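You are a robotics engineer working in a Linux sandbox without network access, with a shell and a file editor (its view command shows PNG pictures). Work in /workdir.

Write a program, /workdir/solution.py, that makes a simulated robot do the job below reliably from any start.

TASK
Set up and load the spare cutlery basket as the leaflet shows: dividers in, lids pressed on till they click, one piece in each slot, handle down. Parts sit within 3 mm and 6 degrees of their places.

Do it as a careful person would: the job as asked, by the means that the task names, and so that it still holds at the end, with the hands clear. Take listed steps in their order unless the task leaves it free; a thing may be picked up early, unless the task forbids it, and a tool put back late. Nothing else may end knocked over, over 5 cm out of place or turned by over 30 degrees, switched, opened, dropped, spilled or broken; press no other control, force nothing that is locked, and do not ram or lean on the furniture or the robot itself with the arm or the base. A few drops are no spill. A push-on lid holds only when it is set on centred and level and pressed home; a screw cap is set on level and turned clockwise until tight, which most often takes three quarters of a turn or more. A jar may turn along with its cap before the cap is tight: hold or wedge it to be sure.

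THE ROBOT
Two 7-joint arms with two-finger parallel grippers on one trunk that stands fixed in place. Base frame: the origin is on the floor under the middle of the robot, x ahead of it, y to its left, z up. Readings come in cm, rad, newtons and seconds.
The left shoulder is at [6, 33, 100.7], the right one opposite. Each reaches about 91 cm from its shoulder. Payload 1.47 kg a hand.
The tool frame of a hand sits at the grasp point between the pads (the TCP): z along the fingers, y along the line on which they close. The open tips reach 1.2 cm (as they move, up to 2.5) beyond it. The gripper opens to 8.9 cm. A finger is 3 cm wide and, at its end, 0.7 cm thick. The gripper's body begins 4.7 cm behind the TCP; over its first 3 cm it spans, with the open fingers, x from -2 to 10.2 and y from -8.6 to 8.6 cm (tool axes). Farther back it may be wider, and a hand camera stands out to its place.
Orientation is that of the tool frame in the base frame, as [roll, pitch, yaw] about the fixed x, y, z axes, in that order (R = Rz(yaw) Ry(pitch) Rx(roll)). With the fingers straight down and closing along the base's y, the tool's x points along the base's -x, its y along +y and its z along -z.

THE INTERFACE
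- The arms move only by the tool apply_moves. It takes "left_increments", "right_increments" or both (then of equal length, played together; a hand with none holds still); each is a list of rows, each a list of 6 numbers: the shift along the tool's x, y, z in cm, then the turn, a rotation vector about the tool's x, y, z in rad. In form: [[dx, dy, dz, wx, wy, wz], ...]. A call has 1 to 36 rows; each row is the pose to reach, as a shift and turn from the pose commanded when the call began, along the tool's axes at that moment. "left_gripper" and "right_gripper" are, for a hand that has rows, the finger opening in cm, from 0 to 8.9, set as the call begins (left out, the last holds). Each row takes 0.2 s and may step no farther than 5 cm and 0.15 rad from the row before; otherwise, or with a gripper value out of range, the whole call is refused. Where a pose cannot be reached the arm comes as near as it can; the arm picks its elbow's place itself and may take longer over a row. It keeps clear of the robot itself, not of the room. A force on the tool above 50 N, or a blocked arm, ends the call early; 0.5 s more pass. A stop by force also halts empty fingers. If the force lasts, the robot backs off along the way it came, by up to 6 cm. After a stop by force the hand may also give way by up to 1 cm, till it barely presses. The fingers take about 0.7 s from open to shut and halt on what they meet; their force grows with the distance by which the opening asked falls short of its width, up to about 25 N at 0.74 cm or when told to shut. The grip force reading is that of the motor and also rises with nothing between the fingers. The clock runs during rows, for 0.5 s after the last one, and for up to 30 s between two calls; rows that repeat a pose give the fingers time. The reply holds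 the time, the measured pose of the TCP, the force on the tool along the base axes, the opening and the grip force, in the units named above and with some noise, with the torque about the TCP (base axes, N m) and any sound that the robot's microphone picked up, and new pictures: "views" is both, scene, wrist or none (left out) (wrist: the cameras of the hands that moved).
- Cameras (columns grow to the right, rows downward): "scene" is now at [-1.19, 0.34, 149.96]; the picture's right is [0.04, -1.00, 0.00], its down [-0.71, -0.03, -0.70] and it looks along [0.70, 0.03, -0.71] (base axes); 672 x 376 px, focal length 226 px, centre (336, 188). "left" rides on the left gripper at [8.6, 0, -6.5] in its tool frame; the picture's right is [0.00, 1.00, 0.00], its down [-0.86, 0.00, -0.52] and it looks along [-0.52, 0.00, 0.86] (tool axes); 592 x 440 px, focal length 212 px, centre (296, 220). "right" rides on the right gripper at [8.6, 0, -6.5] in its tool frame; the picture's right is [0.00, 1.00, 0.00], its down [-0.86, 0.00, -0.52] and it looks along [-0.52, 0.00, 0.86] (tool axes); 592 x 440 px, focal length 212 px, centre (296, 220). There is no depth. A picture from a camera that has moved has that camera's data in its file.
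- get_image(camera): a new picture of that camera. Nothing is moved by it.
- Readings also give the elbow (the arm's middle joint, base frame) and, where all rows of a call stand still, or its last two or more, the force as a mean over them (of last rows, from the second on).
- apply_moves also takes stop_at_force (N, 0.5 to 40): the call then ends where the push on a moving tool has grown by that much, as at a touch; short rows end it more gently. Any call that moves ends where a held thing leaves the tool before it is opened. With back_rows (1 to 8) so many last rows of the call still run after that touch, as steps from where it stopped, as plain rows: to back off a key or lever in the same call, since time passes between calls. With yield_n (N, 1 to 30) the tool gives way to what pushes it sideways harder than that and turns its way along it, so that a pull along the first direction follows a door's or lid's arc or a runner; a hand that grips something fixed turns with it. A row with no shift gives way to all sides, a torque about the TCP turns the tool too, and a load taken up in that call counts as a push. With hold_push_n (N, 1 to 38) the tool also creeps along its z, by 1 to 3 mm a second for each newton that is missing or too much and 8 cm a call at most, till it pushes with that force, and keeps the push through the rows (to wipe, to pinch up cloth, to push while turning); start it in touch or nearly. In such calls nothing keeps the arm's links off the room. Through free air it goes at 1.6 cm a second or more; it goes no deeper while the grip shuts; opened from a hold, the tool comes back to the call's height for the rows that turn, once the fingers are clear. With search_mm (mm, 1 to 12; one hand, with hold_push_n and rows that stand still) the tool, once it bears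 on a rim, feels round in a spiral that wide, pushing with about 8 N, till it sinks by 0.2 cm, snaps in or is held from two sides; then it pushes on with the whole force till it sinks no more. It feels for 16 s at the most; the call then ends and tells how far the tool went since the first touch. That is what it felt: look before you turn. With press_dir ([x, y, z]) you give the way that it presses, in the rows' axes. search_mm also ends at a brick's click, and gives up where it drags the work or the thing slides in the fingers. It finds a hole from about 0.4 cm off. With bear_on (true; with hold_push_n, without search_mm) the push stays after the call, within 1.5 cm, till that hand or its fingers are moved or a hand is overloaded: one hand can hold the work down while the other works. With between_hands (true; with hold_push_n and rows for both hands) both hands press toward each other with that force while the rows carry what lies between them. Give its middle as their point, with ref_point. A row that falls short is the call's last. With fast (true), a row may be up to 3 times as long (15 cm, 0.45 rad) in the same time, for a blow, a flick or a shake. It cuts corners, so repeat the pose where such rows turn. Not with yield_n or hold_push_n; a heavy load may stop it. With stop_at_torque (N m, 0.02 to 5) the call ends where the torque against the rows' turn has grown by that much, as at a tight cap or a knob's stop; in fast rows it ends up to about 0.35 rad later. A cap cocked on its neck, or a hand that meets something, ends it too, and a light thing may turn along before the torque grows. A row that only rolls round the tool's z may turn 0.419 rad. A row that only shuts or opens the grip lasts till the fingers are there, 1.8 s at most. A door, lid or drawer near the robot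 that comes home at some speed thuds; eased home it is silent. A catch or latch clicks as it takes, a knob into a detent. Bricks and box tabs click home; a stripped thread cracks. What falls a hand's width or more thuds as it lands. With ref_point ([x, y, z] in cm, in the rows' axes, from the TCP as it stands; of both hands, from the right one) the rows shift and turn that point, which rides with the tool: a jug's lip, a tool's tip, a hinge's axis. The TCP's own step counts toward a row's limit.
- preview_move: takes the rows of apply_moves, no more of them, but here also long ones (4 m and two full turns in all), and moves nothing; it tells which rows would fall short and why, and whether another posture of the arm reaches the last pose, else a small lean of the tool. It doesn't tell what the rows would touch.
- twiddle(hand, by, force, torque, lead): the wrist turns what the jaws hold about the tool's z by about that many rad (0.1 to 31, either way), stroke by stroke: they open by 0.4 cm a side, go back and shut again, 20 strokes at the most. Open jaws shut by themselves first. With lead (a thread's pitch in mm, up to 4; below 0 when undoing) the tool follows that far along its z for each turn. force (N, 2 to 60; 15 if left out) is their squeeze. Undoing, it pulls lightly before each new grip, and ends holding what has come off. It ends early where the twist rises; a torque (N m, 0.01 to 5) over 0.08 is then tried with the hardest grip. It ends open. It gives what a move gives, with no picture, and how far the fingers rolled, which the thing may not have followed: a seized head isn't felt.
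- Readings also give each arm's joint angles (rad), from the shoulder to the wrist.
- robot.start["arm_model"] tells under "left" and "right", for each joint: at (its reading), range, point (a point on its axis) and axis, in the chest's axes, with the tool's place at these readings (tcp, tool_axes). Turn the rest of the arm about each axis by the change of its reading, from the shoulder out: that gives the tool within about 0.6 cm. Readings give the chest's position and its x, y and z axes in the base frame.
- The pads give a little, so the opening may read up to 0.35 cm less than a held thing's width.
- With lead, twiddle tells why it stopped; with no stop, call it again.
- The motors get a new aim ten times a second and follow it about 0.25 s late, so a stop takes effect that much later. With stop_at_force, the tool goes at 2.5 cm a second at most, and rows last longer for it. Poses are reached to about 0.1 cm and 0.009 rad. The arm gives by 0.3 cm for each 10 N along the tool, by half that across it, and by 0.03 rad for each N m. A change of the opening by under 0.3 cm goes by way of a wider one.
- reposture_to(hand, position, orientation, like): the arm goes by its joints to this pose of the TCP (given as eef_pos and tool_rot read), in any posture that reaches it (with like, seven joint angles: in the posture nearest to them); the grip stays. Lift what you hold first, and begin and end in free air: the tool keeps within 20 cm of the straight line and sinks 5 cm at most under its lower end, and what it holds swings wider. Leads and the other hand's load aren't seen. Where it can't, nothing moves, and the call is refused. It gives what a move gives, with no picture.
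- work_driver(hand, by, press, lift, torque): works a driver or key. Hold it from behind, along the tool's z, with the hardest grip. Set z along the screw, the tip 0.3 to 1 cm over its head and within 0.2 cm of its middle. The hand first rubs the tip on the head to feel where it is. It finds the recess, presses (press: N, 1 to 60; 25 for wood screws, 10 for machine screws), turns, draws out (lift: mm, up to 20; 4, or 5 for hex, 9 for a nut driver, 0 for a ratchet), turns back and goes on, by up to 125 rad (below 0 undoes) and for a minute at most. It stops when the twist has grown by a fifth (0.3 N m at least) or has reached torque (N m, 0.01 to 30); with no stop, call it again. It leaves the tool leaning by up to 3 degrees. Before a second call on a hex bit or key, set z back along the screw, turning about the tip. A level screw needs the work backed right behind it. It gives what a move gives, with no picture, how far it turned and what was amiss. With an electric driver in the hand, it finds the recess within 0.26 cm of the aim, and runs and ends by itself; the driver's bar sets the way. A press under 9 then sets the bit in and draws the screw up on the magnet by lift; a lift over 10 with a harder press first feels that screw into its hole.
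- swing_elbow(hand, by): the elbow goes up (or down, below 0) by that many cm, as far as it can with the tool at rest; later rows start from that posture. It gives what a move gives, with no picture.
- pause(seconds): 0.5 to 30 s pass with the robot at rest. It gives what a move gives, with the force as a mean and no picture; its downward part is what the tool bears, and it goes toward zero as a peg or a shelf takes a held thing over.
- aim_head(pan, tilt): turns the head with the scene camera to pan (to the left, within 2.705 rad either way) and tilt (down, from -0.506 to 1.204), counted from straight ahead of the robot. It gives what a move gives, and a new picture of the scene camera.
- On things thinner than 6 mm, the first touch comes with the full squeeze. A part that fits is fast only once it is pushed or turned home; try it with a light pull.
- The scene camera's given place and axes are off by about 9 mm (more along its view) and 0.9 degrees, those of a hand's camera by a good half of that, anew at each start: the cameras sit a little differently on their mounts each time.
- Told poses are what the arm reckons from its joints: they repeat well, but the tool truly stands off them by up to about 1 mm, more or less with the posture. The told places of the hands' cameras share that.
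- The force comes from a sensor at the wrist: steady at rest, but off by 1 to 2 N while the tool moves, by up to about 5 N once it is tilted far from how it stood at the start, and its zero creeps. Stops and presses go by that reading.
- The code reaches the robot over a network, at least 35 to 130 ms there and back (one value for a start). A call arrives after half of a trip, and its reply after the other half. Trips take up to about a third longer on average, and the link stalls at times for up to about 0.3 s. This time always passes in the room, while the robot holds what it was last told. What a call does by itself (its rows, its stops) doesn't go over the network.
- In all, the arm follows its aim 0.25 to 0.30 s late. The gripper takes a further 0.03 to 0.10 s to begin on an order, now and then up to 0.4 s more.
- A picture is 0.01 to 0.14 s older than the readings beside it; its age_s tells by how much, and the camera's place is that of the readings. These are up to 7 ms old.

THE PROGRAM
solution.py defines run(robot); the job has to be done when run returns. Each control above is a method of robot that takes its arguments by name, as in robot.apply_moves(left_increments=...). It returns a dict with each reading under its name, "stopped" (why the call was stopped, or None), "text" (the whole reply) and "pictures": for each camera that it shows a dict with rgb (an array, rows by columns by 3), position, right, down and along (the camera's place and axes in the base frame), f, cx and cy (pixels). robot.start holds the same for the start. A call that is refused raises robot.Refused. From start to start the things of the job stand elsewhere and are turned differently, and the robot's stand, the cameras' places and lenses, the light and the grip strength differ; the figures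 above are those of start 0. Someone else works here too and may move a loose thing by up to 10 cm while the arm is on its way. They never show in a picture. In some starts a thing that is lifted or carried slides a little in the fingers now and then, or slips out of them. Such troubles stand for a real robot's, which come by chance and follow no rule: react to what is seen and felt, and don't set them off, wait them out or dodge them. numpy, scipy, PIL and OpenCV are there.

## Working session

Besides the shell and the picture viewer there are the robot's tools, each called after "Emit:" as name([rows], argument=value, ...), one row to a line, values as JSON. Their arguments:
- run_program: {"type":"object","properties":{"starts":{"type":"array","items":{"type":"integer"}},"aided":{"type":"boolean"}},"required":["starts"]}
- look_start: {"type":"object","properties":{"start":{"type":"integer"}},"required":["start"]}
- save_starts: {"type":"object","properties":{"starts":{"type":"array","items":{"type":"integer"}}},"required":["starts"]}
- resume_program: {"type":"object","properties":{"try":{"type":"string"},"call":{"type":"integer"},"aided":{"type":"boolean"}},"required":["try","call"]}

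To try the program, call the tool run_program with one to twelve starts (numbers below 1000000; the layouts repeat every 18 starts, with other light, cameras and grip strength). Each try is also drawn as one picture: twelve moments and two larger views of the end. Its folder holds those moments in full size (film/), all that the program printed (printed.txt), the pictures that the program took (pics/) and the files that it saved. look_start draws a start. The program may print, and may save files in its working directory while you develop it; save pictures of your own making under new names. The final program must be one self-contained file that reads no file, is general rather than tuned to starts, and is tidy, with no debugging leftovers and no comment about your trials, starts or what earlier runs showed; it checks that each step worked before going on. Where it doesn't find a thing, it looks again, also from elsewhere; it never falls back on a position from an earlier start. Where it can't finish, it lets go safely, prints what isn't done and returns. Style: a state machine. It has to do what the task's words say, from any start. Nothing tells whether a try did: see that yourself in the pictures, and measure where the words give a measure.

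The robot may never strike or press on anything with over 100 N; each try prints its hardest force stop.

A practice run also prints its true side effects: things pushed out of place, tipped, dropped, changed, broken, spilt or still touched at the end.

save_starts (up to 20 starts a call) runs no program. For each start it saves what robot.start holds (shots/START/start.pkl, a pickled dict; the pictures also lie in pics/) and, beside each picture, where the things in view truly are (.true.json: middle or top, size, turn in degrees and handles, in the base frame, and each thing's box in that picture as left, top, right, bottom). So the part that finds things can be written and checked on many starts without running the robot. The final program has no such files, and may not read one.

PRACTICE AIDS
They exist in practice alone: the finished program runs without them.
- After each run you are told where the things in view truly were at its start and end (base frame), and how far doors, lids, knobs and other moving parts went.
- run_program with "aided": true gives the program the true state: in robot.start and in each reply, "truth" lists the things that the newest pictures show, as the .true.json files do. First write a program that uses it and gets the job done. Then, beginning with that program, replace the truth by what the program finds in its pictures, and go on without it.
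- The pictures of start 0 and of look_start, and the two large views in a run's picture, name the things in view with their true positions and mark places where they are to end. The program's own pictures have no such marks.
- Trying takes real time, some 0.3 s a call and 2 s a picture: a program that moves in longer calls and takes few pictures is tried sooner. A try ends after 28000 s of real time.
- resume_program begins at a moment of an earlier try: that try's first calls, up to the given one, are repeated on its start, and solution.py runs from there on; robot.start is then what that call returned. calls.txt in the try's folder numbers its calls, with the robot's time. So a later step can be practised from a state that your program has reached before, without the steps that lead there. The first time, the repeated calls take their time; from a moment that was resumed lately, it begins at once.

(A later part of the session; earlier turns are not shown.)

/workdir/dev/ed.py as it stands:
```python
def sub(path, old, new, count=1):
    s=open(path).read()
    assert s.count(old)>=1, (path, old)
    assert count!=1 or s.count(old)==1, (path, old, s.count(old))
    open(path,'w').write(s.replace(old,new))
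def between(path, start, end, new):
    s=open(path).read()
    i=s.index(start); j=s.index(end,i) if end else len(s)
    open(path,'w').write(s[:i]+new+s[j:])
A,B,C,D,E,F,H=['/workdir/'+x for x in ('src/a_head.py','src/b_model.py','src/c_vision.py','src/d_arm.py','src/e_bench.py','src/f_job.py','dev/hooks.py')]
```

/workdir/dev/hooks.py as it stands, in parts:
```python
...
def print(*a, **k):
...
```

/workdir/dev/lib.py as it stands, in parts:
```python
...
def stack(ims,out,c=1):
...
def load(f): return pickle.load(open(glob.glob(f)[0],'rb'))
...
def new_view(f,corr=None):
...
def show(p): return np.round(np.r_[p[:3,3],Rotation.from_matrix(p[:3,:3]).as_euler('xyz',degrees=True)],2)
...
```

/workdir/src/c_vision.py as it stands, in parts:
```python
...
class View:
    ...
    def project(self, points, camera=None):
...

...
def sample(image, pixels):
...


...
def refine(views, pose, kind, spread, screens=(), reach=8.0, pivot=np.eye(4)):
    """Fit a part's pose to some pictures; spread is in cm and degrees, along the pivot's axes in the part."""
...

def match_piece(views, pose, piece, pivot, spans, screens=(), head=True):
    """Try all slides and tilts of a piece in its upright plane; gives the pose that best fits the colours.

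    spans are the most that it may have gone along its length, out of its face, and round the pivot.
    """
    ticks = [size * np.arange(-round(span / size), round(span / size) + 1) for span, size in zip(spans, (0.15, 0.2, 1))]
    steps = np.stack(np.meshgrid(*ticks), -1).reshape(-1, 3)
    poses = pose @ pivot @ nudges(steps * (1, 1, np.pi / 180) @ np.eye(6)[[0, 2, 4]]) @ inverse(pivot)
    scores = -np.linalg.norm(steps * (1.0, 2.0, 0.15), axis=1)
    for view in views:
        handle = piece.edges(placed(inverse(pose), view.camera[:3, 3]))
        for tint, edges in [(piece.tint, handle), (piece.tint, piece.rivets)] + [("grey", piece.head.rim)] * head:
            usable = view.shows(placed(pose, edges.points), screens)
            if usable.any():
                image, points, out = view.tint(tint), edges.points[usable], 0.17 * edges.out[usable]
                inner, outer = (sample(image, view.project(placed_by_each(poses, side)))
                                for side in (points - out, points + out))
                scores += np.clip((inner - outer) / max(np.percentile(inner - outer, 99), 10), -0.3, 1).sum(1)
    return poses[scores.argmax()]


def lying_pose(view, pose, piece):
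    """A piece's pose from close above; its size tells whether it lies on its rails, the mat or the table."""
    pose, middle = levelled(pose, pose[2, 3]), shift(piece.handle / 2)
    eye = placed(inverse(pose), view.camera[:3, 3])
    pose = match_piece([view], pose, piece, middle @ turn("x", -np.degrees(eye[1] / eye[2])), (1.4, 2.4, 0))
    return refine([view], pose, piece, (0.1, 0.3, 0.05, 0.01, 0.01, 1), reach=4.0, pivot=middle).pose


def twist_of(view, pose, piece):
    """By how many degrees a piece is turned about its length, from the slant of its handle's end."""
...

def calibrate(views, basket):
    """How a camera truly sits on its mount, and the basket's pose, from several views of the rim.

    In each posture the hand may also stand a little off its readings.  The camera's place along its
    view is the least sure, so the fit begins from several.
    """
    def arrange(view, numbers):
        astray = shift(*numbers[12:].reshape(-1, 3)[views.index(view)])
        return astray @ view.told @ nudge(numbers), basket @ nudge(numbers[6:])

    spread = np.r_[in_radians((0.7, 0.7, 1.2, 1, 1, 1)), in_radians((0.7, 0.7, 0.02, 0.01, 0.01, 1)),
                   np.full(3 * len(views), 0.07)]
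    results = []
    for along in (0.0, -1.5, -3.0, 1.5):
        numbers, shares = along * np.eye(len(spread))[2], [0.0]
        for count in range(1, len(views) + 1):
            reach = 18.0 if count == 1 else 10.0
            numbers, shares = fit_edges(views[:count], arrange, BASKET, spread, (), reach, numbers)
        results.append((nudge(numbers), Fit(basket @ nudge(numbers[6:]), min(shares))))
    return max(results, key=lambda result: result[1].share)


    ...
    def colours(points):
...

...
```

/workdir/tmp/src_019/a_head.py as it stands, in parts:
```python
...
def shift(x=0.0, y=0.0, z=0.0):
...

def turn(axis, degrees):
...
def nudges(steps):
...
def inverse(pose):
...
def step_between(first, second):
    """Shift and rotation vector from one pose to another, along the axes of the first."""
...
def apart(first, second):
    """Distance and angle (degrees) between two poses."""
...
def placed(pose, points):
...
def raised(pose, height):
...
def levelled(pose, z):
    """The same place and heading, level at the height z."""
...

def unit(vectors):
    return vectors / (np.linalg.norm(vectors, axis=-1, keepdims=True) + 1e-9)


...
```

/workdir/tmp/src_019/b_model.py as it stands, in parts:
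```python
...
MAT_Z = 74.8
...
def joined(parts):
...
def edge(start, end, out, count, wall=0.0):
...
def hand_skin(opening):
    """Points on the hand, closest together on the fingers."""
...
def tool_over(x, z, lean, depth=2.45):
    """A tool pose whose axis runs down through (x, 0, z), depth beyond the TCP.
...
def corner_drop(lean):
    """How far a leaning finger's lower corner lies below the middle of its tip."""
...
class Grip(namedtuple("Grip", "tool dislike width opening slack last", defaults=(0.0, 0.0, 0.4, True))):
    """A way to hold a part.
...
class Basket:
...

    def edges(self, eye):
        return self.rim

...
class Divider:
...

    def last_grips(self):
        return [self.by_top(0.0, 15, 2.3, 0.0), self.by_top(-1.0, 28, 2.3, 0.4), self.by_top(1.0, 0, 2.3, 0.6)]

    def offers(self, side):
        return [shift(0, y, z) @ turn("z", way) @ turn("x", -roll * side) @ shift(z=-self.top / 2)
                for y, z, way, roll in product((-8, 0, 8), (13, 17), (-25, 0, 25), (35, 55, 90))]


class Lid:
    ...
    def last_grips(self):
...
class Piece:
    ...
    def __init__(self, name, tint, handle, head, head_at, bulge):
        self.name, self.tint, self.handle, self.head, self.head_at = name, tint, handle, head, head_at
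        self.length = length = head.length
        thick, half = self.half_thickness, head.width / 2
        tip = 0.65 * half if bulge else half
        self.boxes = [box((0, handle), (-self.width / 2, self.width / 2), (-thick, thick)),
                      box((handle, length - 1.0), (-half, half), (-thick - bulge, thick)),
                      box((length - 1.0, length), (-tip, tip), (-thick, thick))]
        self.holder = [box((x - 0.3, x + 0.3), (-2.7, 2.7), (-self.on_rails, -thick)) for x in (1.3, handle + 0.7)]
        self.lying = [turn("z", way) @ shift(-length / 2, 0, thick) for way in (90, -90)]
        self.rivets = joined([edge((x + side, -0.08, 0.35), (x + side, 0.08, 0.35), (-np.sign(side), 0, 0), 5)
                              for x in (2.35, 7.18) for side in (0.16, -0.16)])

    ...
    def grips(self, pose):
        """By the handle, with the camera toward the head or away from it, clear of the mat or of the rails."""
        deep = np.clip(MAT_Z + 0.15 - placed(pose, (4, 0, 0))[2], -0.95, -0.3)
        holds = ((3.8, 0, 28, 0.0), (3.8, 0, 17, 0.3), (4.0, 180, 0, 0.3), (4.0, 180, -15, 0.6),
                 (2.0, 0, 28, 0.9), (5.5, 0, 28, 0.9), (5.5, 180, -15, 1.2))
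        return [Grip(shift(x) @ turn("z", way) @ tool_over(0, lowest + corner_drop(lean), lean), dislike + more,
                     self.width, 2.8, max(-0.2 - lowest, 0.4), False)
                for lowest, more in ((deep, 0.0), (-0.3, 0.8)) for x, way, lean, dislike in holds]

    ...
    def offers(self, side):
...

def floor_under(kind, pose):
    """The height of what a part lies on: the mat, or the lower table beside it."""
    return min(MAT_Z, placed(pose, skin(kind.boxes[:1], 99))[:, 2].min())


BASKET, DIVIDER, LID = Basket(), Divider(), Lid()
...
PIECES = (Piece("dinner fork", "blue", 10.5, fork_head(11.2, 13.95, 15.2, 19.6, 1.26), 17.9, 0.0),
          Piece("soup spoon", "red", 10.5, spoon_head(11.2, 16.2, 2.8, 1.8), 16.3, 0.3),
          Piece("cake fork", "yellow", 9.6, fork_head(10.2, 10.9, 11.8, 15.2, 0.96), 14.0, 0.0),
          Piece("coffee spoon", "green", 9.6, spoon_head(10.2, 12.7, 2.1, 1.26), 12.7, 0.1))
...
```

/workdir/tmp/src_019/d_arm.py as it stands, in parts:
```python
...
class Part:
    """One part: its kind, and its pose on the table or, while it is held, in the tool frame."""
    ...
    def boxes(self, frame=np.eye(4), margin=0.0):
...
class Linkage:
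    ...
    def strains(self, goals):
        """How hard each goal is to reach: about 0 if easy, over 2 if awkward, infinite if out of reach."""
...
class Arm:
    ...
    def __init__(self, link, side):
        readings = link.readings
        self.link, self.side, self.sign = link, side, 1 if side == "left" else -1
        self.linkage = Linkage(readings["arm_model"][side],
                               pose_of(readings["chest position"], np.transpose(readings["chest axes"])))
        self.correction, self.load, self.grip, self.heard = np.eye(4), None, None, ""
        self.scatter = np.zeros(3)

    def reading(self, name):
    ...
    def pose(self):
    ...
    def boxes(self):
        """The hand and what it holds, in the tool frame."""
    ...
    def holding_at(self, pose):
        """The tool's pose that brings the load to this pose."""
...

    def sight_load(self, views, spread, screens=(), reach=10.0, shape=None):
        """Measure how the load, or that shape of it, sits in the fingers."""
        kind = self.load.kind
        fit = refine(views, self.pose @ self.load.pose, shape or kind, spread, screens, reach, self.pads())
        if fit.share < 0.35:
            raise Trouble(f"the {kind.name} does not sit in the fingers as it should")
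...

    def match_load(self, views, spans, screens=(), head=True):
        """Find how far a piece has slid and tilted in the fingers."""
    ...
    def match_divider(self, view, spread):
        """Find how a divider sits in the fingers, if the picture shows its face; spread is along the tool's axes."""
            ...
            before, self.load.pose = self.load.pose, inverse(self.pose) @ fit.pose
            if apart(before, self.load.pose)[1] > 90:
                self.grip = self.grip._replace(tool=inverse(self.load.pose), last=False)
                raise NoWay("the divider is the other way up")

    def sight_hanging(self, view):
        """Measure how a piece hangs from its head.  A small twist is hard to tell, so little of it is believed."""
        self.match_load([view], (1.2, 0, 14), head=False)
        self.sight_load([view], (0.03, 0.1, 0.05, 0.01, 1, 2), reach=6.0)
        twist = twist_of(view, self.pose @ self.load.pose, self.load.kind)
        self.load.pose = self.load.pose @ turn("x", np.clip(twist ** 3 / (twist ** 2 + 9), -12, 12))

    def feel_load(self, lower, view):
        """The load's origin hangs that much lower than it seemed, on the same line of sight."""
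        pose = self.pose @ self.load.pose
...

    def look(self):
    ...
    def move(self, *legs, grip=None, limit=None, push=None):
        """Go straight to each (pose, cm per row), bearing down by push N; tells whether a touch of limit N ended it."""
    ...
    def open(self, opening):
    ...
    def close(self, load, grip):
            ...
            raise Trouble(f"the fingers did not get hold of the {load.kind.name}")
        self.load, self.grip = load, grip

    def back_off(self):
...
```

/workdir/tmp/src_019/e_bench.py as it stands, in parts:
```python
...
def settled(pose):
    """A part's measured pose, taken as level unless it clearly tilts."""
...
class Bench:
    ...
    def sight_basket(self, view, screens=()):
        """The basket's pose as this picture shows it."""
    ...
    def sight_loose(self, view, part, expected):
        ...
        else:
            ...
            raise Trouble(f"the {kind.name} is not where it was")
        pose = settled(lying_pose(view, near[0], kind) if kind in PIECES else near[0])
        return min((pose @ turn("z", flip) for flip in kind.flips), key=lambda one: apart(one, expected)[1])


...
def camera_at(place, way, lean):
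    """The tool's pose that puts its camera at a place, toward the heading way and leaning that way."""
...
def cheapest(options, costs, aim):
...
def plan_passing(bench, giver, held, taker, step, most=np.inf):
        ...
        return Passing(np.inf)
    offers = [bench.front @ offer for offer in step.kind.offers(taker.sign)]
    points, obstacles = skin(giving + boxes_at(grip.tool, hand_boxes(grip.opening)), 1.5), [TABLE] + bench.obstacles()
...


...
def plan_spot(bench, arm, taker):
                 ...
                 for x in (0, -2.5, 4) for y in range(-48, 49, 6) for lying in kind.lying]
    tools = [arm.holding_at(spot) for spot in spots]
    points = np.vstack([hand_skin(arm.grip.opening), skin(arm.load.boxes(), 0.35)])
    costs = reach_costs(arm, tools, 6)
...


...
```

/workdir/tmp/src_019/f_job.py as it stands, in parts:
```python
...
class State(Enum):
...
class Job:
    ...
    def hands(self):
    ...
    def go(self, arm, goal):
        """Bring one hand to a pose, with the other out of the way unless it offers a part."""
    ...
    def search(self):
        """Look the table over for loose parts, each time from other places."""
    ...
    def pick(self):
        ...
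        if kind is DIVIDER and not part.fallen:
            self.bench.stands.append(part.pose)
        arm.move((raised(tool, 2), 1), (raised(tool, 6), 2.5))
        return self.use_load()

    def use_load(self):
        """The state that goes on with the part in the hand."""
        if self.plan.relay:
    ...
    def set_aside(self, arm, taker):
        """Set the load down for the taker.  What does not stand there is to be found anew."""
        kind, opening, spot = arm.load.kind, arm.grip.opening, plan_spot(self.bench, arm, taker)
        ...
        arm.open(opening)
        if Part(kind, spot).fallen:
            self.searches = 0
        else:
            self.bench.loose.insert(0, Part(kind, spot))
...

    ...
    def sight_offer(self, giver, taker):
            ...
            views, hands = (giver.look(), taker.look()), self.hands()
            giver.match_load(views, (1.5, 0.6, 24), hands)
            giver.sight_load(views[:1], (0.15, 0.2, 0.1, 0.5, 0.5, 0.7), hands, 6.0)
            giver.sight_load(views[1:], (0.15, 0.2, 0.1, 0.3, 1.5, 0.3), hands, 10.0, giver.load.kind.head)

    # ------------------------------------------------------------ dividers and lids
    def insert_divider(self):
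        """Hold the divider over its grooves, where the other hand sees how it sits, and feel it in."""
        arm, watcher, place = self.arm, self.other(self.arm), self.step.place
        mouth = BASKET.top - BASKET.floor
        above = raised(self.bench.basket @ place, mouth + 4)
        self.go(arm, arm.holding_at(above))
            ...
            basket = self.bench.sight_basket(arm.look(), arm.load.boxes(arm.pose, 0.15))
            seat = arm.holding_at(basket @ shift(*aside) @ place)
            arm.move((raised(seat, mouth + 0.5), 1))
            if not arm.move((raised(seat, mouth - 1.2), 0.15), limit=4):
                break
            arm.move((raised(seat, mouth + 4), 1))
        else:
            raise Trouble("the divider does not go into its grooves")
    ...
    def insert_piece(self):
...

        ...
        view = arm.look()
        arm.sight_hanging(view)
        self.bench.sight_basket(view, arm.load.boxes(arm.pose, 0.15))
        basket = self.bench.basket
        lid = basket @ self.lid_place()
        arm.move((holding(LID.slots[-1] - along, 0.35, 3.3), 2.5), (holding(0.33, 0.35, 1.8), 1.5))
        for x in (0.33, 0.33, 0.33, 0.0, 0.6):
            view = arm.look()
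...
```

```bash
cd /workdir; export OMP_NUM_THREADS=1; python3 - <<'EOF'
import sys; sys.path.insert(0,'dev')
from ed import *
between(C,'def match_piece(','    for view in views:\n        handle','''def match_piece(views, pose, piece, pivot, spans, screens=(), head=True):
    """Try all slides and turns of a piece; gives the pose that best fits the colours.

    spans are the most that it may have gone along its length and out of its face, and tilted and veered
    round the pivot.
    """
    ticks = [size * np.arange(-round(span / size), round(span / size) + 1)
             for span, size in zip(spans, (0.15, 0.2, 1, 0.8))]
    steps = np.stack(np.meshgrid(*ticks), -1).reshape(-1, 4)
    moves = np.c_[steps[:, :2], np.radians(steps[:, 2:])] @ np.eye(6)[[0, 2, 4, 5]]
    poses = pose @ pivot @ nudges(moves) @ inverse(pivot)
    scores = -np.linalg.norm(steps * (1.0, 2.0, 0.15, 0.3), axis=1)
''')
sub(C,'(1.4, 2.4, 0))','(1.4, 2.4, 0, 0))')
sub(F,'giver.match_load(views, (1.5, 0.6, 24), hands)','giver.match_load(views, (1.5, 0.6, 24, 0), hands)')
between(D,'    def sight_hanging(','    def feel_load(','''    def sight_hanging(self, view):
        """Measure how a piece hangs from its head."""
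        self.match_load([view], (1.2, 0, 14, 3.2), head=False)
        self.sight_load([view], (0.03, 0.1, 0.05, 0.01, 1, 2), reach=6.0)
        before = likely_twist(self.twists)
        self.twists.append(before + twist_of(view, self.pose @ self.load.pose, self.load.kind))
        self.load.pose = self.load.pose @ turn("x", likely_twist(self.twists) - before)

''')
sub(C,'def calibrate(','''def likely_twist(readings):
    """The twist to go by: a small one is hard to tell, so little of it is believed."""
    mean = np.mean(readings or [0.0])
    return np.clip(mean ** 3 / (mean ** 2 + 20), -12, 12)


def calibrate(''')
sub(D,'        self.scatter = np.zeros(3)\n','        self.scatter, self.twists = np.zeros(3), []\n')
sub(D,'        self.load, self.grip = load, grip\n','        self.load, self.grip, self.twists = load, grip, []\n')
EOF
cat > tmp/w4.py <<'EOF'
import sys; sys.path.insert(0,'dev')
from lib import *
KINDS={'basket':BASKET,'divider':DIVIDER,'lid':LID,**{p.name:p for p in PIECES}}
def unp(o):
    if o[0]=='P': return Part(KINDS[o[1]],o[2])
    if o[0]=='L': return [unp(x) for x in o[1]]
    return o[1]
R=[]
for d in sorted(glob.glob('runs/019_start*')):
    for f in sorted(glob.glob(d+'/v*_insert_piece_*.pkl')):
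        w=new_view(f); load_=unp(w.d['load'])
        if load_ is None: continue
        k=load_.kind; pose=w.tool@load_.pose; pads=shift(*placed(inverse(load_.pose),(0,0,1.5))); out=[]
        mid=placed(pose,(k.length/2,0,0)); T=[t for t in w.d['truth'] if k.name in t['name'] and np.linalg.norm(t['centre']-mid)<3]
        for yaw in (0,3.2):
            p=match_piece([w],pose,k,pads,(1.2,0,14,yaw),head=False); s=step_between(pose@pads,p@pads)
            fit=refine([w],p,k,(0.03,0.1,0.05,0.01,1,2),(),6.0,pads); out.append((fit,s))
        dd=np.linalg.norm((out[0][0].pose-out[1][0].pose)[:3,3]); R.append(dd)
        if dd>0.12 or out[1][0].share<0.6: print(f[9:],w.d['label'],'diff %.2f'%dd,*['| share %.2f x%.2f tilt %.0f yaw %.1f'%(o[0].share,o[1][0],np.degrees(o[1][4]),np.degrees(o[1][5]))+' err %s'%((T[0]['centre']-placed(o[0].pose,(k.length/2,0,0))).round(2) if T else '') for o in out])
print(len(R),np.percentile(R,(50,90,99)))
EOF
time python3 tmp/w4.py
```

```text
start60/v0214_insert_piece_r.pkl dinner fork 1 diff 0.17 | share 0.95 x0.15 tilt 0 yaw 0.0 err [ 0.37 -0.01 -0.17] | share 0.96 x0.00 tilt 0 yaw 0.0 err [ 0.29 -0.04 -0.03]
start60/v0247_insert_piece_r.pkl dinner fork 2 diff 0.35 | share 0.89 x0.15 tilt 1 yaw -0.0 err [ 0.32 -0.09 -0.22] | share 0.93 x-0.15 tilt 0 yaw 0.0 err [ 0.18 -0.14  0.05]
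start60/v0543_insert_piece_l.pkl coffee spoon 2 diff 0.20 | share 0.95 x-0.15 tilt 1 yaw -0.0 err [ 0.05  0.01 -0.18] | share 0.96 x-0.30 tilt -0 yaw -1.6 err [-0.04 -0.01 -0.05]
start61/v0247_insert_piece_r.pkl dinner fork 2 diff 0.35 | share 0.96 x0.30 tilt 1 yaw 0.0 err [ 0.27 -0.02 -0.31] | share 0.96 x0.00 tilt 0 yaw 0.0 err [ 0.12 -0.08 -0.04]
start61/v0280_insert_piece_r.pkl dinner fork 3 diff 0.18 | share 0.91 x0.15 tilt 1 yaw 0.0 err [ 0.3   0.02 -0.17] | share 0.91 x0.30 tilt 1 yaw 0.0 err [ 0.37  0.05 -0.31]
start62/v0236_insert_piece_r.pkl dinner fork 1 diff 0.00 | share 0.58 x0.15 tilt 0 yaw 0.0 err [ 0.47  0.01 -0.28] | share 0.58 x0.15 tilt 0 yaw 0.0 err [ 0.47  0.01 -0.28]
start62/v0427_insert_piece_l.pkl soup spoon 3 diff 0.18 | share 0.96 x0.00 tilt -1 yaw -0.0 err [0.09 0.06 0.14] | share 0.95 x0.15 tilt -0 yaw 0.8 err [0.16 0.09 0.  ]
start62/v0501_insert_piece_l.pkl cake fork 2 diff 0.20 | share 0.88 x0.15 tilt -1 yaw 0.0 err [0.2  0.08 0.06] | share 0.84 x0.30 tilt 0 yaw 0.8 err [ 0.28  0.11 -0.08]
start62/v0588_insert_piece_r.pkl coffee spoon 1 diff 0.20 | share 0.84 x0.15 tilt 1 yaw -0.0 err [ 0.26 -0.03 -0.17] | share 0.88 x0.00 tilt -0 yaw -0.8 err [ 0.18 -0.05 -0.03]
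start63/v0275_insert_piece_r.pkl dinner fork 1 diff 0.00 | share 0.58 x0.00 tilt 0 yaw 0.0 err [ 0.4   0.1  -0.11] | share 0.58 x0.00 tilt 0 yaw 0.0 err [ 0.4   0.1  -0.11]
start63/v0339_insert_piece_r.pkl dinner fork 3 diff 0.35 | share 0.60 x0.00 tilt 0 yaw 0.0 err [ 0.37  0.1  -0.14] | share 0.60 x0.30 tilt 1 yaw 0.8 err [ 0.52  0.16 -0.41]
start63/v0404_insert_piece_r.pkl soup spoon 2 diff 0.00 | share 0.58 x0.15 tilt 1 yaw 0.0 err [ 0.28  0.02 -0.02] | share 0.58 x0.15 tilt 1 yaw 0.0 err [ 0.28  0.02 -0.02]
start63/v0433_insert_piece_r.pkl soup spoon 3 diff 0.36 | share 0.86 x-0.30 tilt -1 yaw 0.0 err [0.11 0.07 0.21] | share 0.79 x0.00 tilt -0 yaw 0.8 err [ 0.26  0.13 -0.06]
start63/v0467_insert_piece_l.pkl cake fork 1 diff 0.20 | share 0.89 x0.00 tilt 0 yaw 0.0 err [0.3  0.25 0.16] | share 0.84 x0.15 tilt 1 yaw 0.8 err [0.39 0.28 0.02]
start65/v0400_insert_piece_l.pkl soup spoon 3 diff 4.07 | share 0.36 x1.20 tilt 11 yaw 0.0 err [ 1.77  0.35 -0.85] | share 0.81 x0.00 tilt -1 yaw -1.6 err [-0.02 -0.04  0.1 ]
start66/v0304_insert_piece_r.pkl soup spoon 1 diff 0.36 | share 0.82 x0.00 tilt 0 yaw 0.0 err [ 0.16 -0.05  0.  ] | share 0.88 x-0.30 tilt -1 yaw -0.8 err [ 0.01 -0.1   0.27]
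start66/v0306_insert_piece_r.pkl soup spoon 1 diff 0.18 | share 1.00 x-0.30 tilt -1 yaw -0.0 err [ 0.03 -0.12  0.34] | share 0.98 x-0.15 tilt 0 yaw 0.0 err [ 0.1  -0.09  0.21]
start66/v0335_insert_piece_r.pkl soup spoon 2 diff 0.36 | share 0.81 x0.00 tilt -1 yaw 0.0 err [ 0.31 -0.1   0.01] | share 0.88 x-0.30 tilt -2 yaw -0.8 err [ 0.17 -0.15  0.28]
start66/v0564_insert_piece_l.pkl coffee spoon 3 diff 0.20 | share 0.89 x0.00 tilt 1 yaw 0.0 err [ 0.13 -0.09 -0.04] | share 0.93 x-0.15 tilt 0 yaw 0.0 err [ 0.05 -0.12  0.09]
start67/v0480_insert_piece_l.pkl soup spoon 3 diff 0.00 | share 0.60 x0.15 tilt 1 yaw -0.0 err [ 0.09 -0.16 -0.11] | share 0.60 x0.15 tilt 1 yaw -0.0 err [ 0.09 -0.16 -0.11]
start67/v0576_insert_piece_l.pkl cake fork 3 diff 0.19 | share 0.67 x0.00 tilt 1 yaw -0.0 err [ 0.09 -0.23 -0.08] | share 0.67 x-0.15 tilt -0 yaw -0.8 err [ 0.01 -0.25  0.06]
start68/v0231_insert_piece_r.pkl dinner fork 1 diff 0.35 | share 0.86 x-0.15 tilt 0 yaw 0.0 err [0.02 0.03 0.14] | share 0.79 x0.15 tilt 1 yaw 0.0 err [ 0.17  0.08 -0.13]
start68/v0265_insert_piece_r.pkl dinner fork 2 diff 0.18 | share 0.86 x0.00 tilt 0 yaw 0.0 err [ 0.09 -0.01 -0.01] | share 0.86 x-0.15 tilt 0 yaw 0.0 err [ 0.01 -0.04  0.12]
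start68/v0295_insert_piece_r.pkl dinner fork 3 diff 0.17 | share 0.88 x0.00 tilt 0 yaw 0.0 err [ 0.04  0.06 -0.02] | share 0.95 x-0.15 tilt 0 yaw 0.0 err [-0.04  0.03  0.12]
start68/v0423_insert_piece_l.pkl cake fork 1 diff 0.20 | share 0.65 x-0.15 tilt -1 yaw 0.0 err [-0.23 -0.14  0.03] | share 0.72 x0.00 tilt 0 yaw -1.6 err [-0.14 -0.12 -0.11]
start68/v0487_insert_piece_l.pkl cake fork 3 diff 0.19 | share 0.72 x-0.15 tilt 0 yaw 0.0 err [-0.05 -0.12 -0.06] | share 0.74 x-0.30 tilt -1 yaw -0.8 err [-0.13 -0.14  0.08]
start68/v0586_insert_piece_l.pkl coffee spoon 3 diff 0.10 | share 0.65 x0.00 tilt 0 yaw 0.0 err [-0.1  -0.16  0.08] | share 0.55 x0.00 tilt -0 yaw -0.8 err [-0.1  -0.18  0.07]
start69/v0605_insert_piece_l.pkl cake fork 3 diff 0.20 | share 0.84 x0.00 tilt 1 yaw -0.0 err [ 0.03 -0.13 -0.02] | share 0.82 x-0.15 tilt 0 yaw 0.0 err [-0.06 -0.15  0.12]
start69/v0724_insert_piece_r.pkl coffee spoon 2 diff 0.20 | share 0.82 x0.15 tilt 1 yaw -0.0 err [ 0.16  0.15 -0.06] | share 0.81 x0.00 tilt 0 yaw 0.0 err [0.07 0.13 0.07]
start70/v0294_insert_piece_r.pkl dinner fork 3 diff 0.35 | share 0.79 x0.15 tilt 1 yaw 0.0 err [ 0.29  0.13 -0.24] | share 0.75 x-0.15 tilt 0 yaw 0.0 err [0.15 0.06 0.03]
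start70/v0386_insert_piece_r.pkl soup spoon 3 diff 0.18 | share 0.91 x0.00 tilt -1 yaw 0.0 err [0.18 0.06 0.03] | share 0.93 x0.15 tilt 0 yaw 0.0 err [ 0.25  0.08 -0.1 ]
start70/v0484_insert_piece_l.pkl cake fork 3 diff 0.00 | share 0.61 x0.00 tilt 0 yaw 0.0 err [ 0.24  0.06 -0.  ] | share 0.60 x0.00 tilt 0 yaw 0.8 err [ 0.24  0.06 -0.  ]
start70/v0486_insert_piece_l.pkl cake fork 3 diff 0.00 | share 0.58 x0.15 tilt 1 yaw 0.0 err [ 0.29  0.19 -0.08] | share 0.58 x0.15 tilt 1 yaw 0.0 err [ 0.29  0.19 -0.08]
start71/v0226_insert_piece_l.pkl dinner fork 1 diff 0.18 | share 1.00 x0.00 tilt 0 yaw 0.0 err [0.1  0.13 0.01] | share 1.00 x-0.15 tilt 0 yaw 0.8 err [0.02 0.1  0.14]
start71/v0228_insert_piece_l.pkl dinner fork 1 diff 0.36 | share 0.96 x0.15 tilt 1 yaw 0.0 err [ 0.1   0.12 -0.18] | share 1.00 x-0.15 tilt 0 yaw 0.0 err [-0.06  0.06  0.09]
start71/v0396_insert_piece_r.pkl soup spoon 2 diff 0.19 | share 0.81 x0.15 tilt 1 yaw -0.0 err [ 0.15 -0.04  0.04] | share 0.82 x0.00 tilt -0 yaw -0.8 err [ 0.07 -0.05  0.18]
start71/v0492_insert_piece_l.pkl cake fork 2 diff 0.20 | share 0.95 x-0.15 tilt 0 yaw 0.0 err [-0.01  0.03  0.09] | share 0.95 x0.00 tilt 1 yaw 0.8 err [ 0.08  0.05 -0.05]
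281 [0.    0.175 0.358]
real	0m38.517s
user	0m36.865s
sys	0m2.918s
```

```bash
cd /workdir; export OMP_NUM_THREADS=1; cat > tmp/w5.py <<'EOF'
import sys; sys.path.insert(0,'dev')
from lib import *
KINDS={'basket':BASKET,'divider':DIVIDER,'lid':LID,**{p.name:p for p in PIECES}}
def unp(o):
    if o[0]=='P': return Part(KINDS[o[1]],o[2])
    if o[0]=='L': return [unp(x) for x in o[1]]
    return o[1]
ims=[]; data=[]
for d in sorted(glob.glob('runs/01[6-9]_start*')):
    seen=set()
    for f in sorted(glob.glob(d+'/v*_insert_piece_*.pkl')):
        try: w=new_view(f); load_=unp(w.d['load'])
        except Exception as e: print(f,e); break
        if load_ is None or 'spoon' not in load_.kind.name: continue
        k=load_.kind; pose=w.tool@load_.pose; lab=w.d.get('label',k.name)
        half=k.length-k.head_at
        xs=np.linspace(k.length+0.5,k.length-2*half-0.7,120); ys=np.linspace(-2.2,2.2,88)
        P=np.stack([*np.meshgrid(xs,ys,indexing='ij'),np.zeros((120,88))],-1)
        patch=sample(w.rgb,w.project(placed(pose,P))).clip(0,255)
        data.append((f,k.name,lab,patch,xs,ys,show(pose)))
        if (k.name not in seen and d>'runs/018') or (d.endswith('69') and 'coffee spoon 1' in lab):
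            seen.add(k.name); im=Image.fromarray((255*(patch/255)**0.7).astype(np.uint8)).resize((132,180)); ImageDraw.Draw(im).text((2,2),d[-2:]+' '+lab,fill=(255,255,0)); ims.append(im)
pickle.dump(data,open('tmp/bowls.pkl','wb')); print(len(data),len(ims))
stack(ims,'tmp/a.png',12)
EOF
python3 tmp/w5.py | tail -3
```

```text
307 24
```

View /workdir/tmp/a.png

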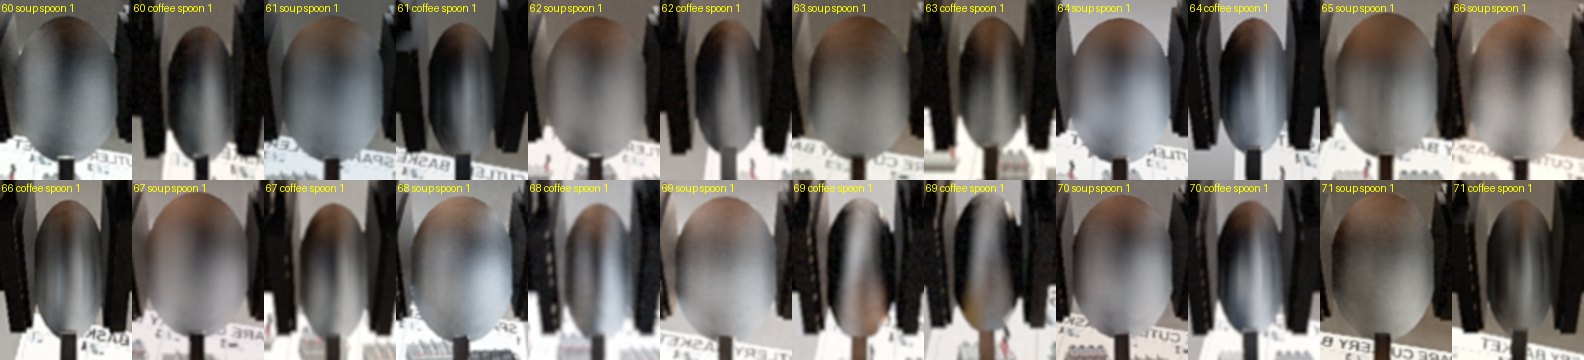

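```bash
cd /workdir; export OMP_NUM_THREADS=1; cat > tmp/w6.py <<'EOF'
import pickle,numpy as np,re
D=pickle.load(open('tmp/bowls.pkl','rb')); L={'soup spoon':(19.0,16.2),'coffee spoon':(14.8,12.7)}
for lo,hi in ((0.45,0.85),(0.3,0.8),(0.55,0.85)):
  R={}; last=(None,0)
  for f,name,lab,patch,xs,ys,pose in D:
    n=int(re.search(r'v(\d+)',f).group(1)); first=not(last[0]==f[:16] and n-last[1]<12); last=(f[:16],n)
    end,mid=L[name]; u=(xs-mid)/(end-mid); m=np.abs(ys)<0.35
    def red(s):
        p=patch[(s*u>lo)&(s*u<hi)][:,m].reshape(-1,3).mean(0); return np.log((p[0]+8)/(p[2]+8))
    v=red(1)-red(-1)
    if '69' in f[:16] and lab=='coffee spoon 1': print('flipped',first,round(v,2)); continue
    R.setdefault((name,first),[]).append((round(v,2),f[5:22]))
  for k,v in sorted(R.items()): print(lo,hi,k,len(v),np.percentile([a for a,_ in v],(0,5,50,100)).round(2),sorted(v)[0][1])
EOF
python3 tmp/w6.py
```

```text
flipped True -0.19
flipped False -0.06
0.45 0.85 ('coffee spoon', False) 83 [-0.02  0.23  0.4   0.69] 017_start40/v0694
0.45 0.85 ('coffee spoon', True) 73 [0.09 0.16 0.5  0.72] 016_start29/v0567
0.45 0.85 ('soup spoon', False) 74 [0.14 0.32 0.51 0.67] 019_start71/v0396
0.45 0.85 ('soup spoon', True) 75 [0.22 0.36 0.59 0.77] 019_start71/v0394
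flipped True -0.22
flipped False -0.11
0.3 0.8 ('coffee spoon', False) 83 [-0.04  0.18  0.36  0.6 ] 017_start40/v0694
0.3 0.8 ('coffee spoon', True) 73 [0.03 0.1  0.41 0.68] 016_start29/v0567
0.3 0.8 ('soup spoon', False) 74 [0.09 0.25 0.45 0.59] 019_start71/v0396
0.3 0.8 ('soup spoon', True) 75 [0.16 0.24 0.45 0.65] 019_start71/v0394
flipped True -0.17
flipped False -0.03
0.55 0.85 ('coffee spoon', False) 83 [0.   0.25 0.42 0.72] 017_start40/v0694
0.55 0.85 ('coffee spoon', True) 73 [0.13 0.19 0.53 0.75] 016_start29/v0567
0.55 0.85 ('soup spoon', False) 74 [0.16 0.35 0.53 0.71] 019_start71/v0396
0.55 0.85 ('soup spoon', True) 75 [0.25 0.43 0.64 0.81] 016_start35/v0383
```

```bash
cd /workdir; export OMP_NUM_THREADS=1; cat > tmp/w6.py <<'EOF'
import sys; sys.path.insert(0,'dev')
from lib import *
import re
D=pickle.load(open('tmp/bowls.pkl','rb')); L={'soup spoon':(19.0,16.2,1.8),'coffee spoon':(14.8,12.7,1.26)}
def measures(name,patch,xs,ys):
    end,mid,hw=L[name]; u,v=np.meshgrid((xs-mid)/(end-mid),ys/hw,indexing='ij'); red=np.log((patch[...,0]+8)/(patch[...,2]+8)); ins=u*u+v*v<0.85**2
    out={}
    out['mean']=red[ins&(u>0.45)].mean()-red[ins&(u<-0.45)].mean()
    out['p85']=np.percentile(red[ins&(u>0.3)],85)-np.percentile(red[ins&(u<-0.3)],85)
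    out['p85b']=np.percentile(red[ins&(u>0)],90)-np.percentile(red[ins&(u<0)],90)
    out['corr']=np.corrcoef(u[ins],red[ins])[0,1]
    return out
R={}; last=(None,0); worst=[]
for f,name,lab,patch,xs,ys,pose in D:
    n=int(re.search(r'v(\d+)',f).group(1)); first=not(last[0]==f[:16] and n-last[1]<12); last=(f[:16],n)
    m=measures(name,patch,xs,ys)
    if '69' in f[:16] and lab=='coffee spoon 1': print('flipped',first,{k:round(float(v),2) for k,v in m.items()}); continue
    for k,v in m.items(): R.setdefault((k,name,first),[]).append(v)
    if first: worst.append((m['p85'],f,patch))
for k,v in sorted(R.items()): print(k,len(v),np.percentile(v,(0,5,50,100)).round(2))
ims=[]
for s,f,patch in sorted(worst,key=lambda w:w[0])[:10]:
    im=Image.fromarray((255*(patch/255)**0.7).astype(np.uint8)).resize((132,180)); ImageDraw.Draw(im).text((2,2),f[14:22]+' %.2f'%s,fill=(255,255,0)); ims.append(im)
stack(ims,'tmp/a.png',10)
EOF
python3 tmp/w6.py
```

```text
flipped True {'mean': -0.22, 'p85': -0.33, 'p85b': -0.31, 'corr': -0.56}
flipped False {'mean': -0.21, 'p85': -0.39, 'p85b': -0.33, 'corr': -0.52}
('corr', 'coffee spoon', False) 83 [-0.32  0.33  0.75  0.9 ]
('corr', 'coffee spoon', True) 73 [0.2  0.38 0.7  0.82]
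('corr', 'soup spoon', False) 74 [0.16 0.59 0.77 0.88]
('corr', 'soup spoon', True) 75 [0.25 0.55 0.72 0.84]
('mean', 'coffee spoon', False) 83 [-0.06  0.14  0.35  0.6 ]
('mean', 'coffee spoon', True) 73 [0.07 0.13 0.42 0.6 ]
('mean', 'soup spoon', False) 74 [0.07 0.26 0.44 0.61]
('mean', 'soup spoon', True) 75 [0.11 0.25 0.46 0.66]
('p85', 'coffee spoon', False) 83 [-0.09  0.2   0.42  0.73]
('p85', 'coffee spoon', True) 73 [0.08 0.2  0.53 0.74]
('p85', 'soup spoon', False) 74 [0.1  0.29 0.5  0.7 ]
('p85', 'soup spoon', True) 75 [0.15 0.34 0.6  0.78]
('p85b', 'coffee spoon', False) 83 [-0.1   0.18  0.38  0.7 ]
('p85b', 'coffee spoon', True) 73 [0.07 0.18 0.48 0.72]
('p85b', 'soup spoon', False) 74 [0.09 0.28 0.47 0.69]
('p85b', 'soup spoon', True) 75 [0.15 0.28 0.55 0.73]
```

View /workdir/tmp/a.png

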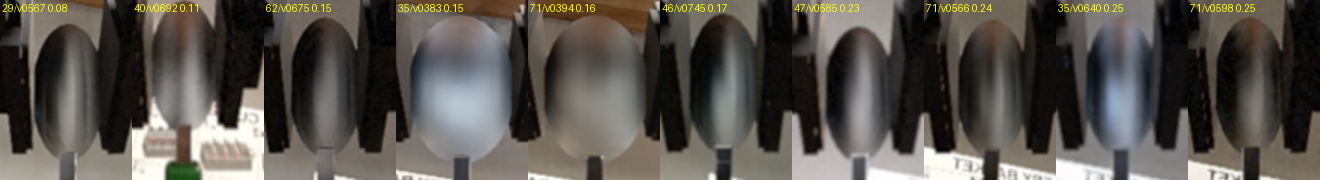

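```bash
cd /workdir; cat dev/build.py; python3 - <<'EOF'
import sys; sys.path.insert(0,'dev')
from ed import *
# model
sub(B,'    def offers(self, side):\n        return [shift(0, y, z) @ turn("z", way) @ turn("x", -roll','    def offers(self, side, held):\n        return [shift(0, y, z) @ turn("z", way) @ turn("x", -roll')
sub(B,'''        self.name, self.tint, self.handle, self.head, self.head_at = name, tint, handle, head, head_at
        self.length = length = head.length
''','''        self.name, self.tint, self.handle, self.head = name, tint, handle, head
        self.head_at, self.bulge = head_at, bulge
        self.length = length = head.length
''')
between(B,'        self.lying = [turn("z", way) @ shift(-length / 2, 0, thick)','    def edges(self, eye):\n        return outline','''        self.lying = [turn("z", way) @ shift(-length / 2, 0, thick) @ turn("x", roll)
                      for way in (90, -90) for roll in (0, 180)]

    def rivets(self, eye):
        z = 0.35 * np.sign(eye[2])
        return joined([edge((x + side, -0.08, z), (x + side, 0.08, z), (-np.sign(side), 0, 0), 5)
                       for x in (2.35, 7.18) for side in (0.16, -0.16)])

''')
between(B,'''        deep = np.clip(MAT_Z''','    def last_grips(self):\n        """Across','''        deep, face = np.clip(MAT_Z + 0.15 - placed(pose, (4, 0, 0))[2], -0.95, -0.3), face_up(pose)
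        holds = ((3.8, 0, 28, 0.0), (3.8, 0, 17, 0.3), (4.0, 180, 0, 0.3), (4.0, 180, -15, 0.6),
                 (2.0, 0, 28, 0.9), (5.5, 0, 28, 0.9), (5.5, 180, -15, 1.2))
        return [Grip(face @ shift(x) @ turn("z", way) @ tool_over(0, lowest + corner_drop(lean), lean), dislike + more,
                     self.width / 2 + self.half_thickness + 0.03, 2.8, max(-0.2 - lowest, 0.4), False)
                for lowest, more in ((deep, 0.0), (-0.3, 0.8)) for x, way, lean, dislike in holds]

''')
between(B,'    def offers(self, side):\n        return [shift(0, y, 7)','def floor_under','''    def offers(self, side, held):
        """Level; or, if it is held from the back, with its head raised so that it can be taken from below."""
        if held.tool[2, 2] > 0:
            return [shift(0, y, 20) @ turn("z", way * side) @ turn("y", -pitch) @ turn("x", 180) @ shift(-9)
                    for y, way, pitch in product((-8, 0, 8), (60, 90), (30, 42))]
        return [shift(0, y, 7) @ turn("z", way * side) @ shift(-9) for y in range(-12, 13, 6) for way in (90, 108)]


''')
sub(A,'def unit(vectors):','''def face_up(pose):
    """The turn about its length that brings a part's z upward."""
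    return turn("x", 180 if pose[2, 2] < 0 else 0)


def unit(vectors):''')
# vision
sub(C,'''        handle = piece.edges(placed(inverse(pose), view.camera[:3, 3]))
        for tint, edges in [(piece.tint, handle), (piece.tint, piece.rivets)] + [("grey", piece.head.rim)] * head:
''','''        eye = placed(inverse(pose), view.camera[:3, 3])
        handle = [(piece.tint, piece.edges(eye)), (piece.tint, piece.rivets(eye))]
        for tint, edges in handle + [("grey", piece.head.rim)] * head:
''')
sub(C,'def calibrate(','''def shows_back(view, pose, piece):
    """Whether a hanging spoon shows its back: that mirrors the brown table near the neck, the hollow near the tip."""
    def brownness(way):
        xs = piece.head_at + way * (piece.length - piece.head_at) * np.linspace(0.3, 0.75, 8)
        points = list(product(xs, piece.head.width * np.linspace(-0.22, 0.22, 9), [0]))
        red, _, blue = np.maximum(sample(view.rgb, view.project(placed(pose, points))[None])[0].T, 0)
        return np.percentile(np.log((red + 8) / (blue + 8)), 85)

    return piece.bulge > 0 and brownness(-1) > brownness(1) + 0.08


def calibrate(''')
# arm
sub(D,'''            if apart(before, self.load.pose)[1] > 90:
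                self.grip = self.grip._replace(tool=inverse(self.load.pose), last=False)
''','''            if apart(before, self.load.pose)[1] > 90:
                self.roll_load(0)
''')
sub(D,'    def sight_load(','''    def roll_load(self, degrees):
        """Take the load as turned about its length, and so as no longer held fit to be put in."""
        self.load.pose = self.load.pose @ turn("x", degrees)
        self.grip = self.grip._replace(tool=inverse(self.load.pose), last=False)

    def sight_load(''')
# bench
sub(E,'step.kind.offers(taker.sign)','step.kind.offers(taker.sign, held)')
sub(E,'''        pose = settled(lying_pose(view, near[0], kind) if kind in PIECES else near[0])
        return min((pose @ turn("z", flip) for flip in kind.flips), key=lambda one: apart(one, expected)[1])
''','''        pose = lying_pose(view, near[0], kind) @ face_up(expected) if kind in PIECES else settled(near[0])
        return min((pose @ turn("z", flip) for flip in kind.flips), key=lambda one: apart(one, expected)[1])
''')
sub(E,'''    tools = [arm.holding_at(spot) for spot in spots]
    points = np.vstack([hand_skin(arm.grip.opening)''','''    spots = [spot for spot in spots if arm.holding_at(spot)[2, 2] < 0]
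    tools = [arm.holding_at(spot) for spot in spots]
    points = np.vstack([hand_skin(arm.grip.opening)''')
# job
sub(F,'''            self.bench.stands.append(part.pose)
''','''            self.bench.stands.append(part.pose)
        if kind in PIECES and arm.opening < grip.width:
            # It lay on its side: laid down askew, it will topple flat.
            arm.roll_load(30)
            self.plan = self.plan._replace(relay=True)
''')
sub(F,'''        if Part(kind, spot).fallen:
            self.searches = 0
''','''        if kind is DIVIDER and Part(kind, spot).fallen:
            self.searches = 0
''')
sub(F,'"""Set the load down for the taker.  What does not stand there is to be found anew."""','"""Set the load down for the taker.  A divider that does not stand there is to be found anew."""')
sub(F,'''            giver.sight_load(views[1:], (0.15, 0.2, 0.1, 0.3, 1.5, 0.3), hands, 10.0, giver.load.kind.head)
''','''            if views[1].camera[2, 2] < 0:
                giver.sight_load(views[1:], (0.15, 0.2, 0.1, 0.3, 1.5, 0.3), hands, 10.0, giver.load.kind.head)
''')
sub(F,'''        arm.sight_hanging(view)
        self.bench.sight_basket(view, arm.load.boxes(arm.pose, 0.15))
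''','''        arm.sight_hanging(view)
        if shows_back(view, arm.pose @ arm.load.pose, kind):
            arm.roll_load(180)
            return State.LAY_DOWN
        self.bench.sight_basket(view, arm.load.boxes(arm.pose, 0.15))
''')
between(F,'''        above = raised(self.bench.basket @ place, mouth + 4)''','''            seat = arm.holding_at(basket @ shift(*aside) @ place)
            arm.move((raised(seat, mouth + 0.5), 1))''','''        above = raised(self.bench.basket @ place, mouth + 3.5)
        self.go(arm, arm.holding_at(above))
        tools = [above @ turn("z", way * watcher.sign) @ camera_at((-17, 0, 13), 0, lean)
                 for way in (-90, -70, -55) for lean in (60, 72)]
        self.go(watcher, cheapest(tools, watcher.linkage.strains(np.array(tools)), "see the divider's face"))
        for aside in ((0, 0), (0.12, 0), (-0.12, 0), (0, 0.12), (0, -0.12)):
            view, screens = watcher.look(), self.hands() + arm.load.boxes(arm.pose, 0.15)
            watched = self.bench.sight_basket(view, screens)
            basket = self.bench.sight_basket(arm.look(), screens)
            view.camera = levelled(basket, 0) @ inverse(levelled(watched, 0)) @ view.camera
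            arm.match_divider(view, (1, 0, 1, 0, 7, 0))
''')
sub(F,'''            arm.move((raised(seat, mouth + 0.5), 1))
            if not arm.move((raised(seat, mouth - 1.2), 0.15), limit=4):
                break
            arm.move((raised(seat, mouth + 4), 1))
''','''            arm.move((raised(seat, mouth + 2), 2), (raised(seat, mouth + 0.5), 1))
            if not arm.move((raised(seat, mouth - 1.2), 0.15), limit=4):
                break
            arm.move((raised(seat, mouth + 3.5), 1))
''')
sub(F,'''"""Hold the divider over its grooves, where the other hand sees how it sits, and feel it in."""''','''"""Hold the divider over its grooves, where the other hand sees how it sits, and feel it in.

        Both cameras see the basket, by which the one's picture is brought in line with the other's.
        """''')
EOF
grep -n "rivets\|offers(" src/*.py dev/hooks.py dev/fake.py dev/fallen.py
```

```text
import sys,glob
text=''.join(open(f).read() for f in sorted(glob.glob('/workdir/src/*.py')))
if len(sys.argv)>1:
    text+=open('/workdir/dev/hooks.py').read()+'\nSTOP = '+(sys.argv[2] if len(sys.argv)>2 else 'None')+'\nDROP = '+(sys.argv[3] if len(sys.argv)>3 else 'None')+'\n'
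open('/workdir/solution.py','w').write(text)
compile(text,'solution.py','exec'); print(text.count('\n'),'lines')
src/b_model.py:187:    def offers(self, side, held):
src/b_model.py:266:    def rivets(self, eye):
src/b_model.py:288:    def offers(self, side, held):
src/c_vision.py:187:        handle = [(piece.tint, piece.edges(eye)), (piece.tint, piece.rivets(eye))]
src/e_bench.py:172:    offers = [bench.front @ offer for offer in step.kind.offers(taker.sign, held)]
```

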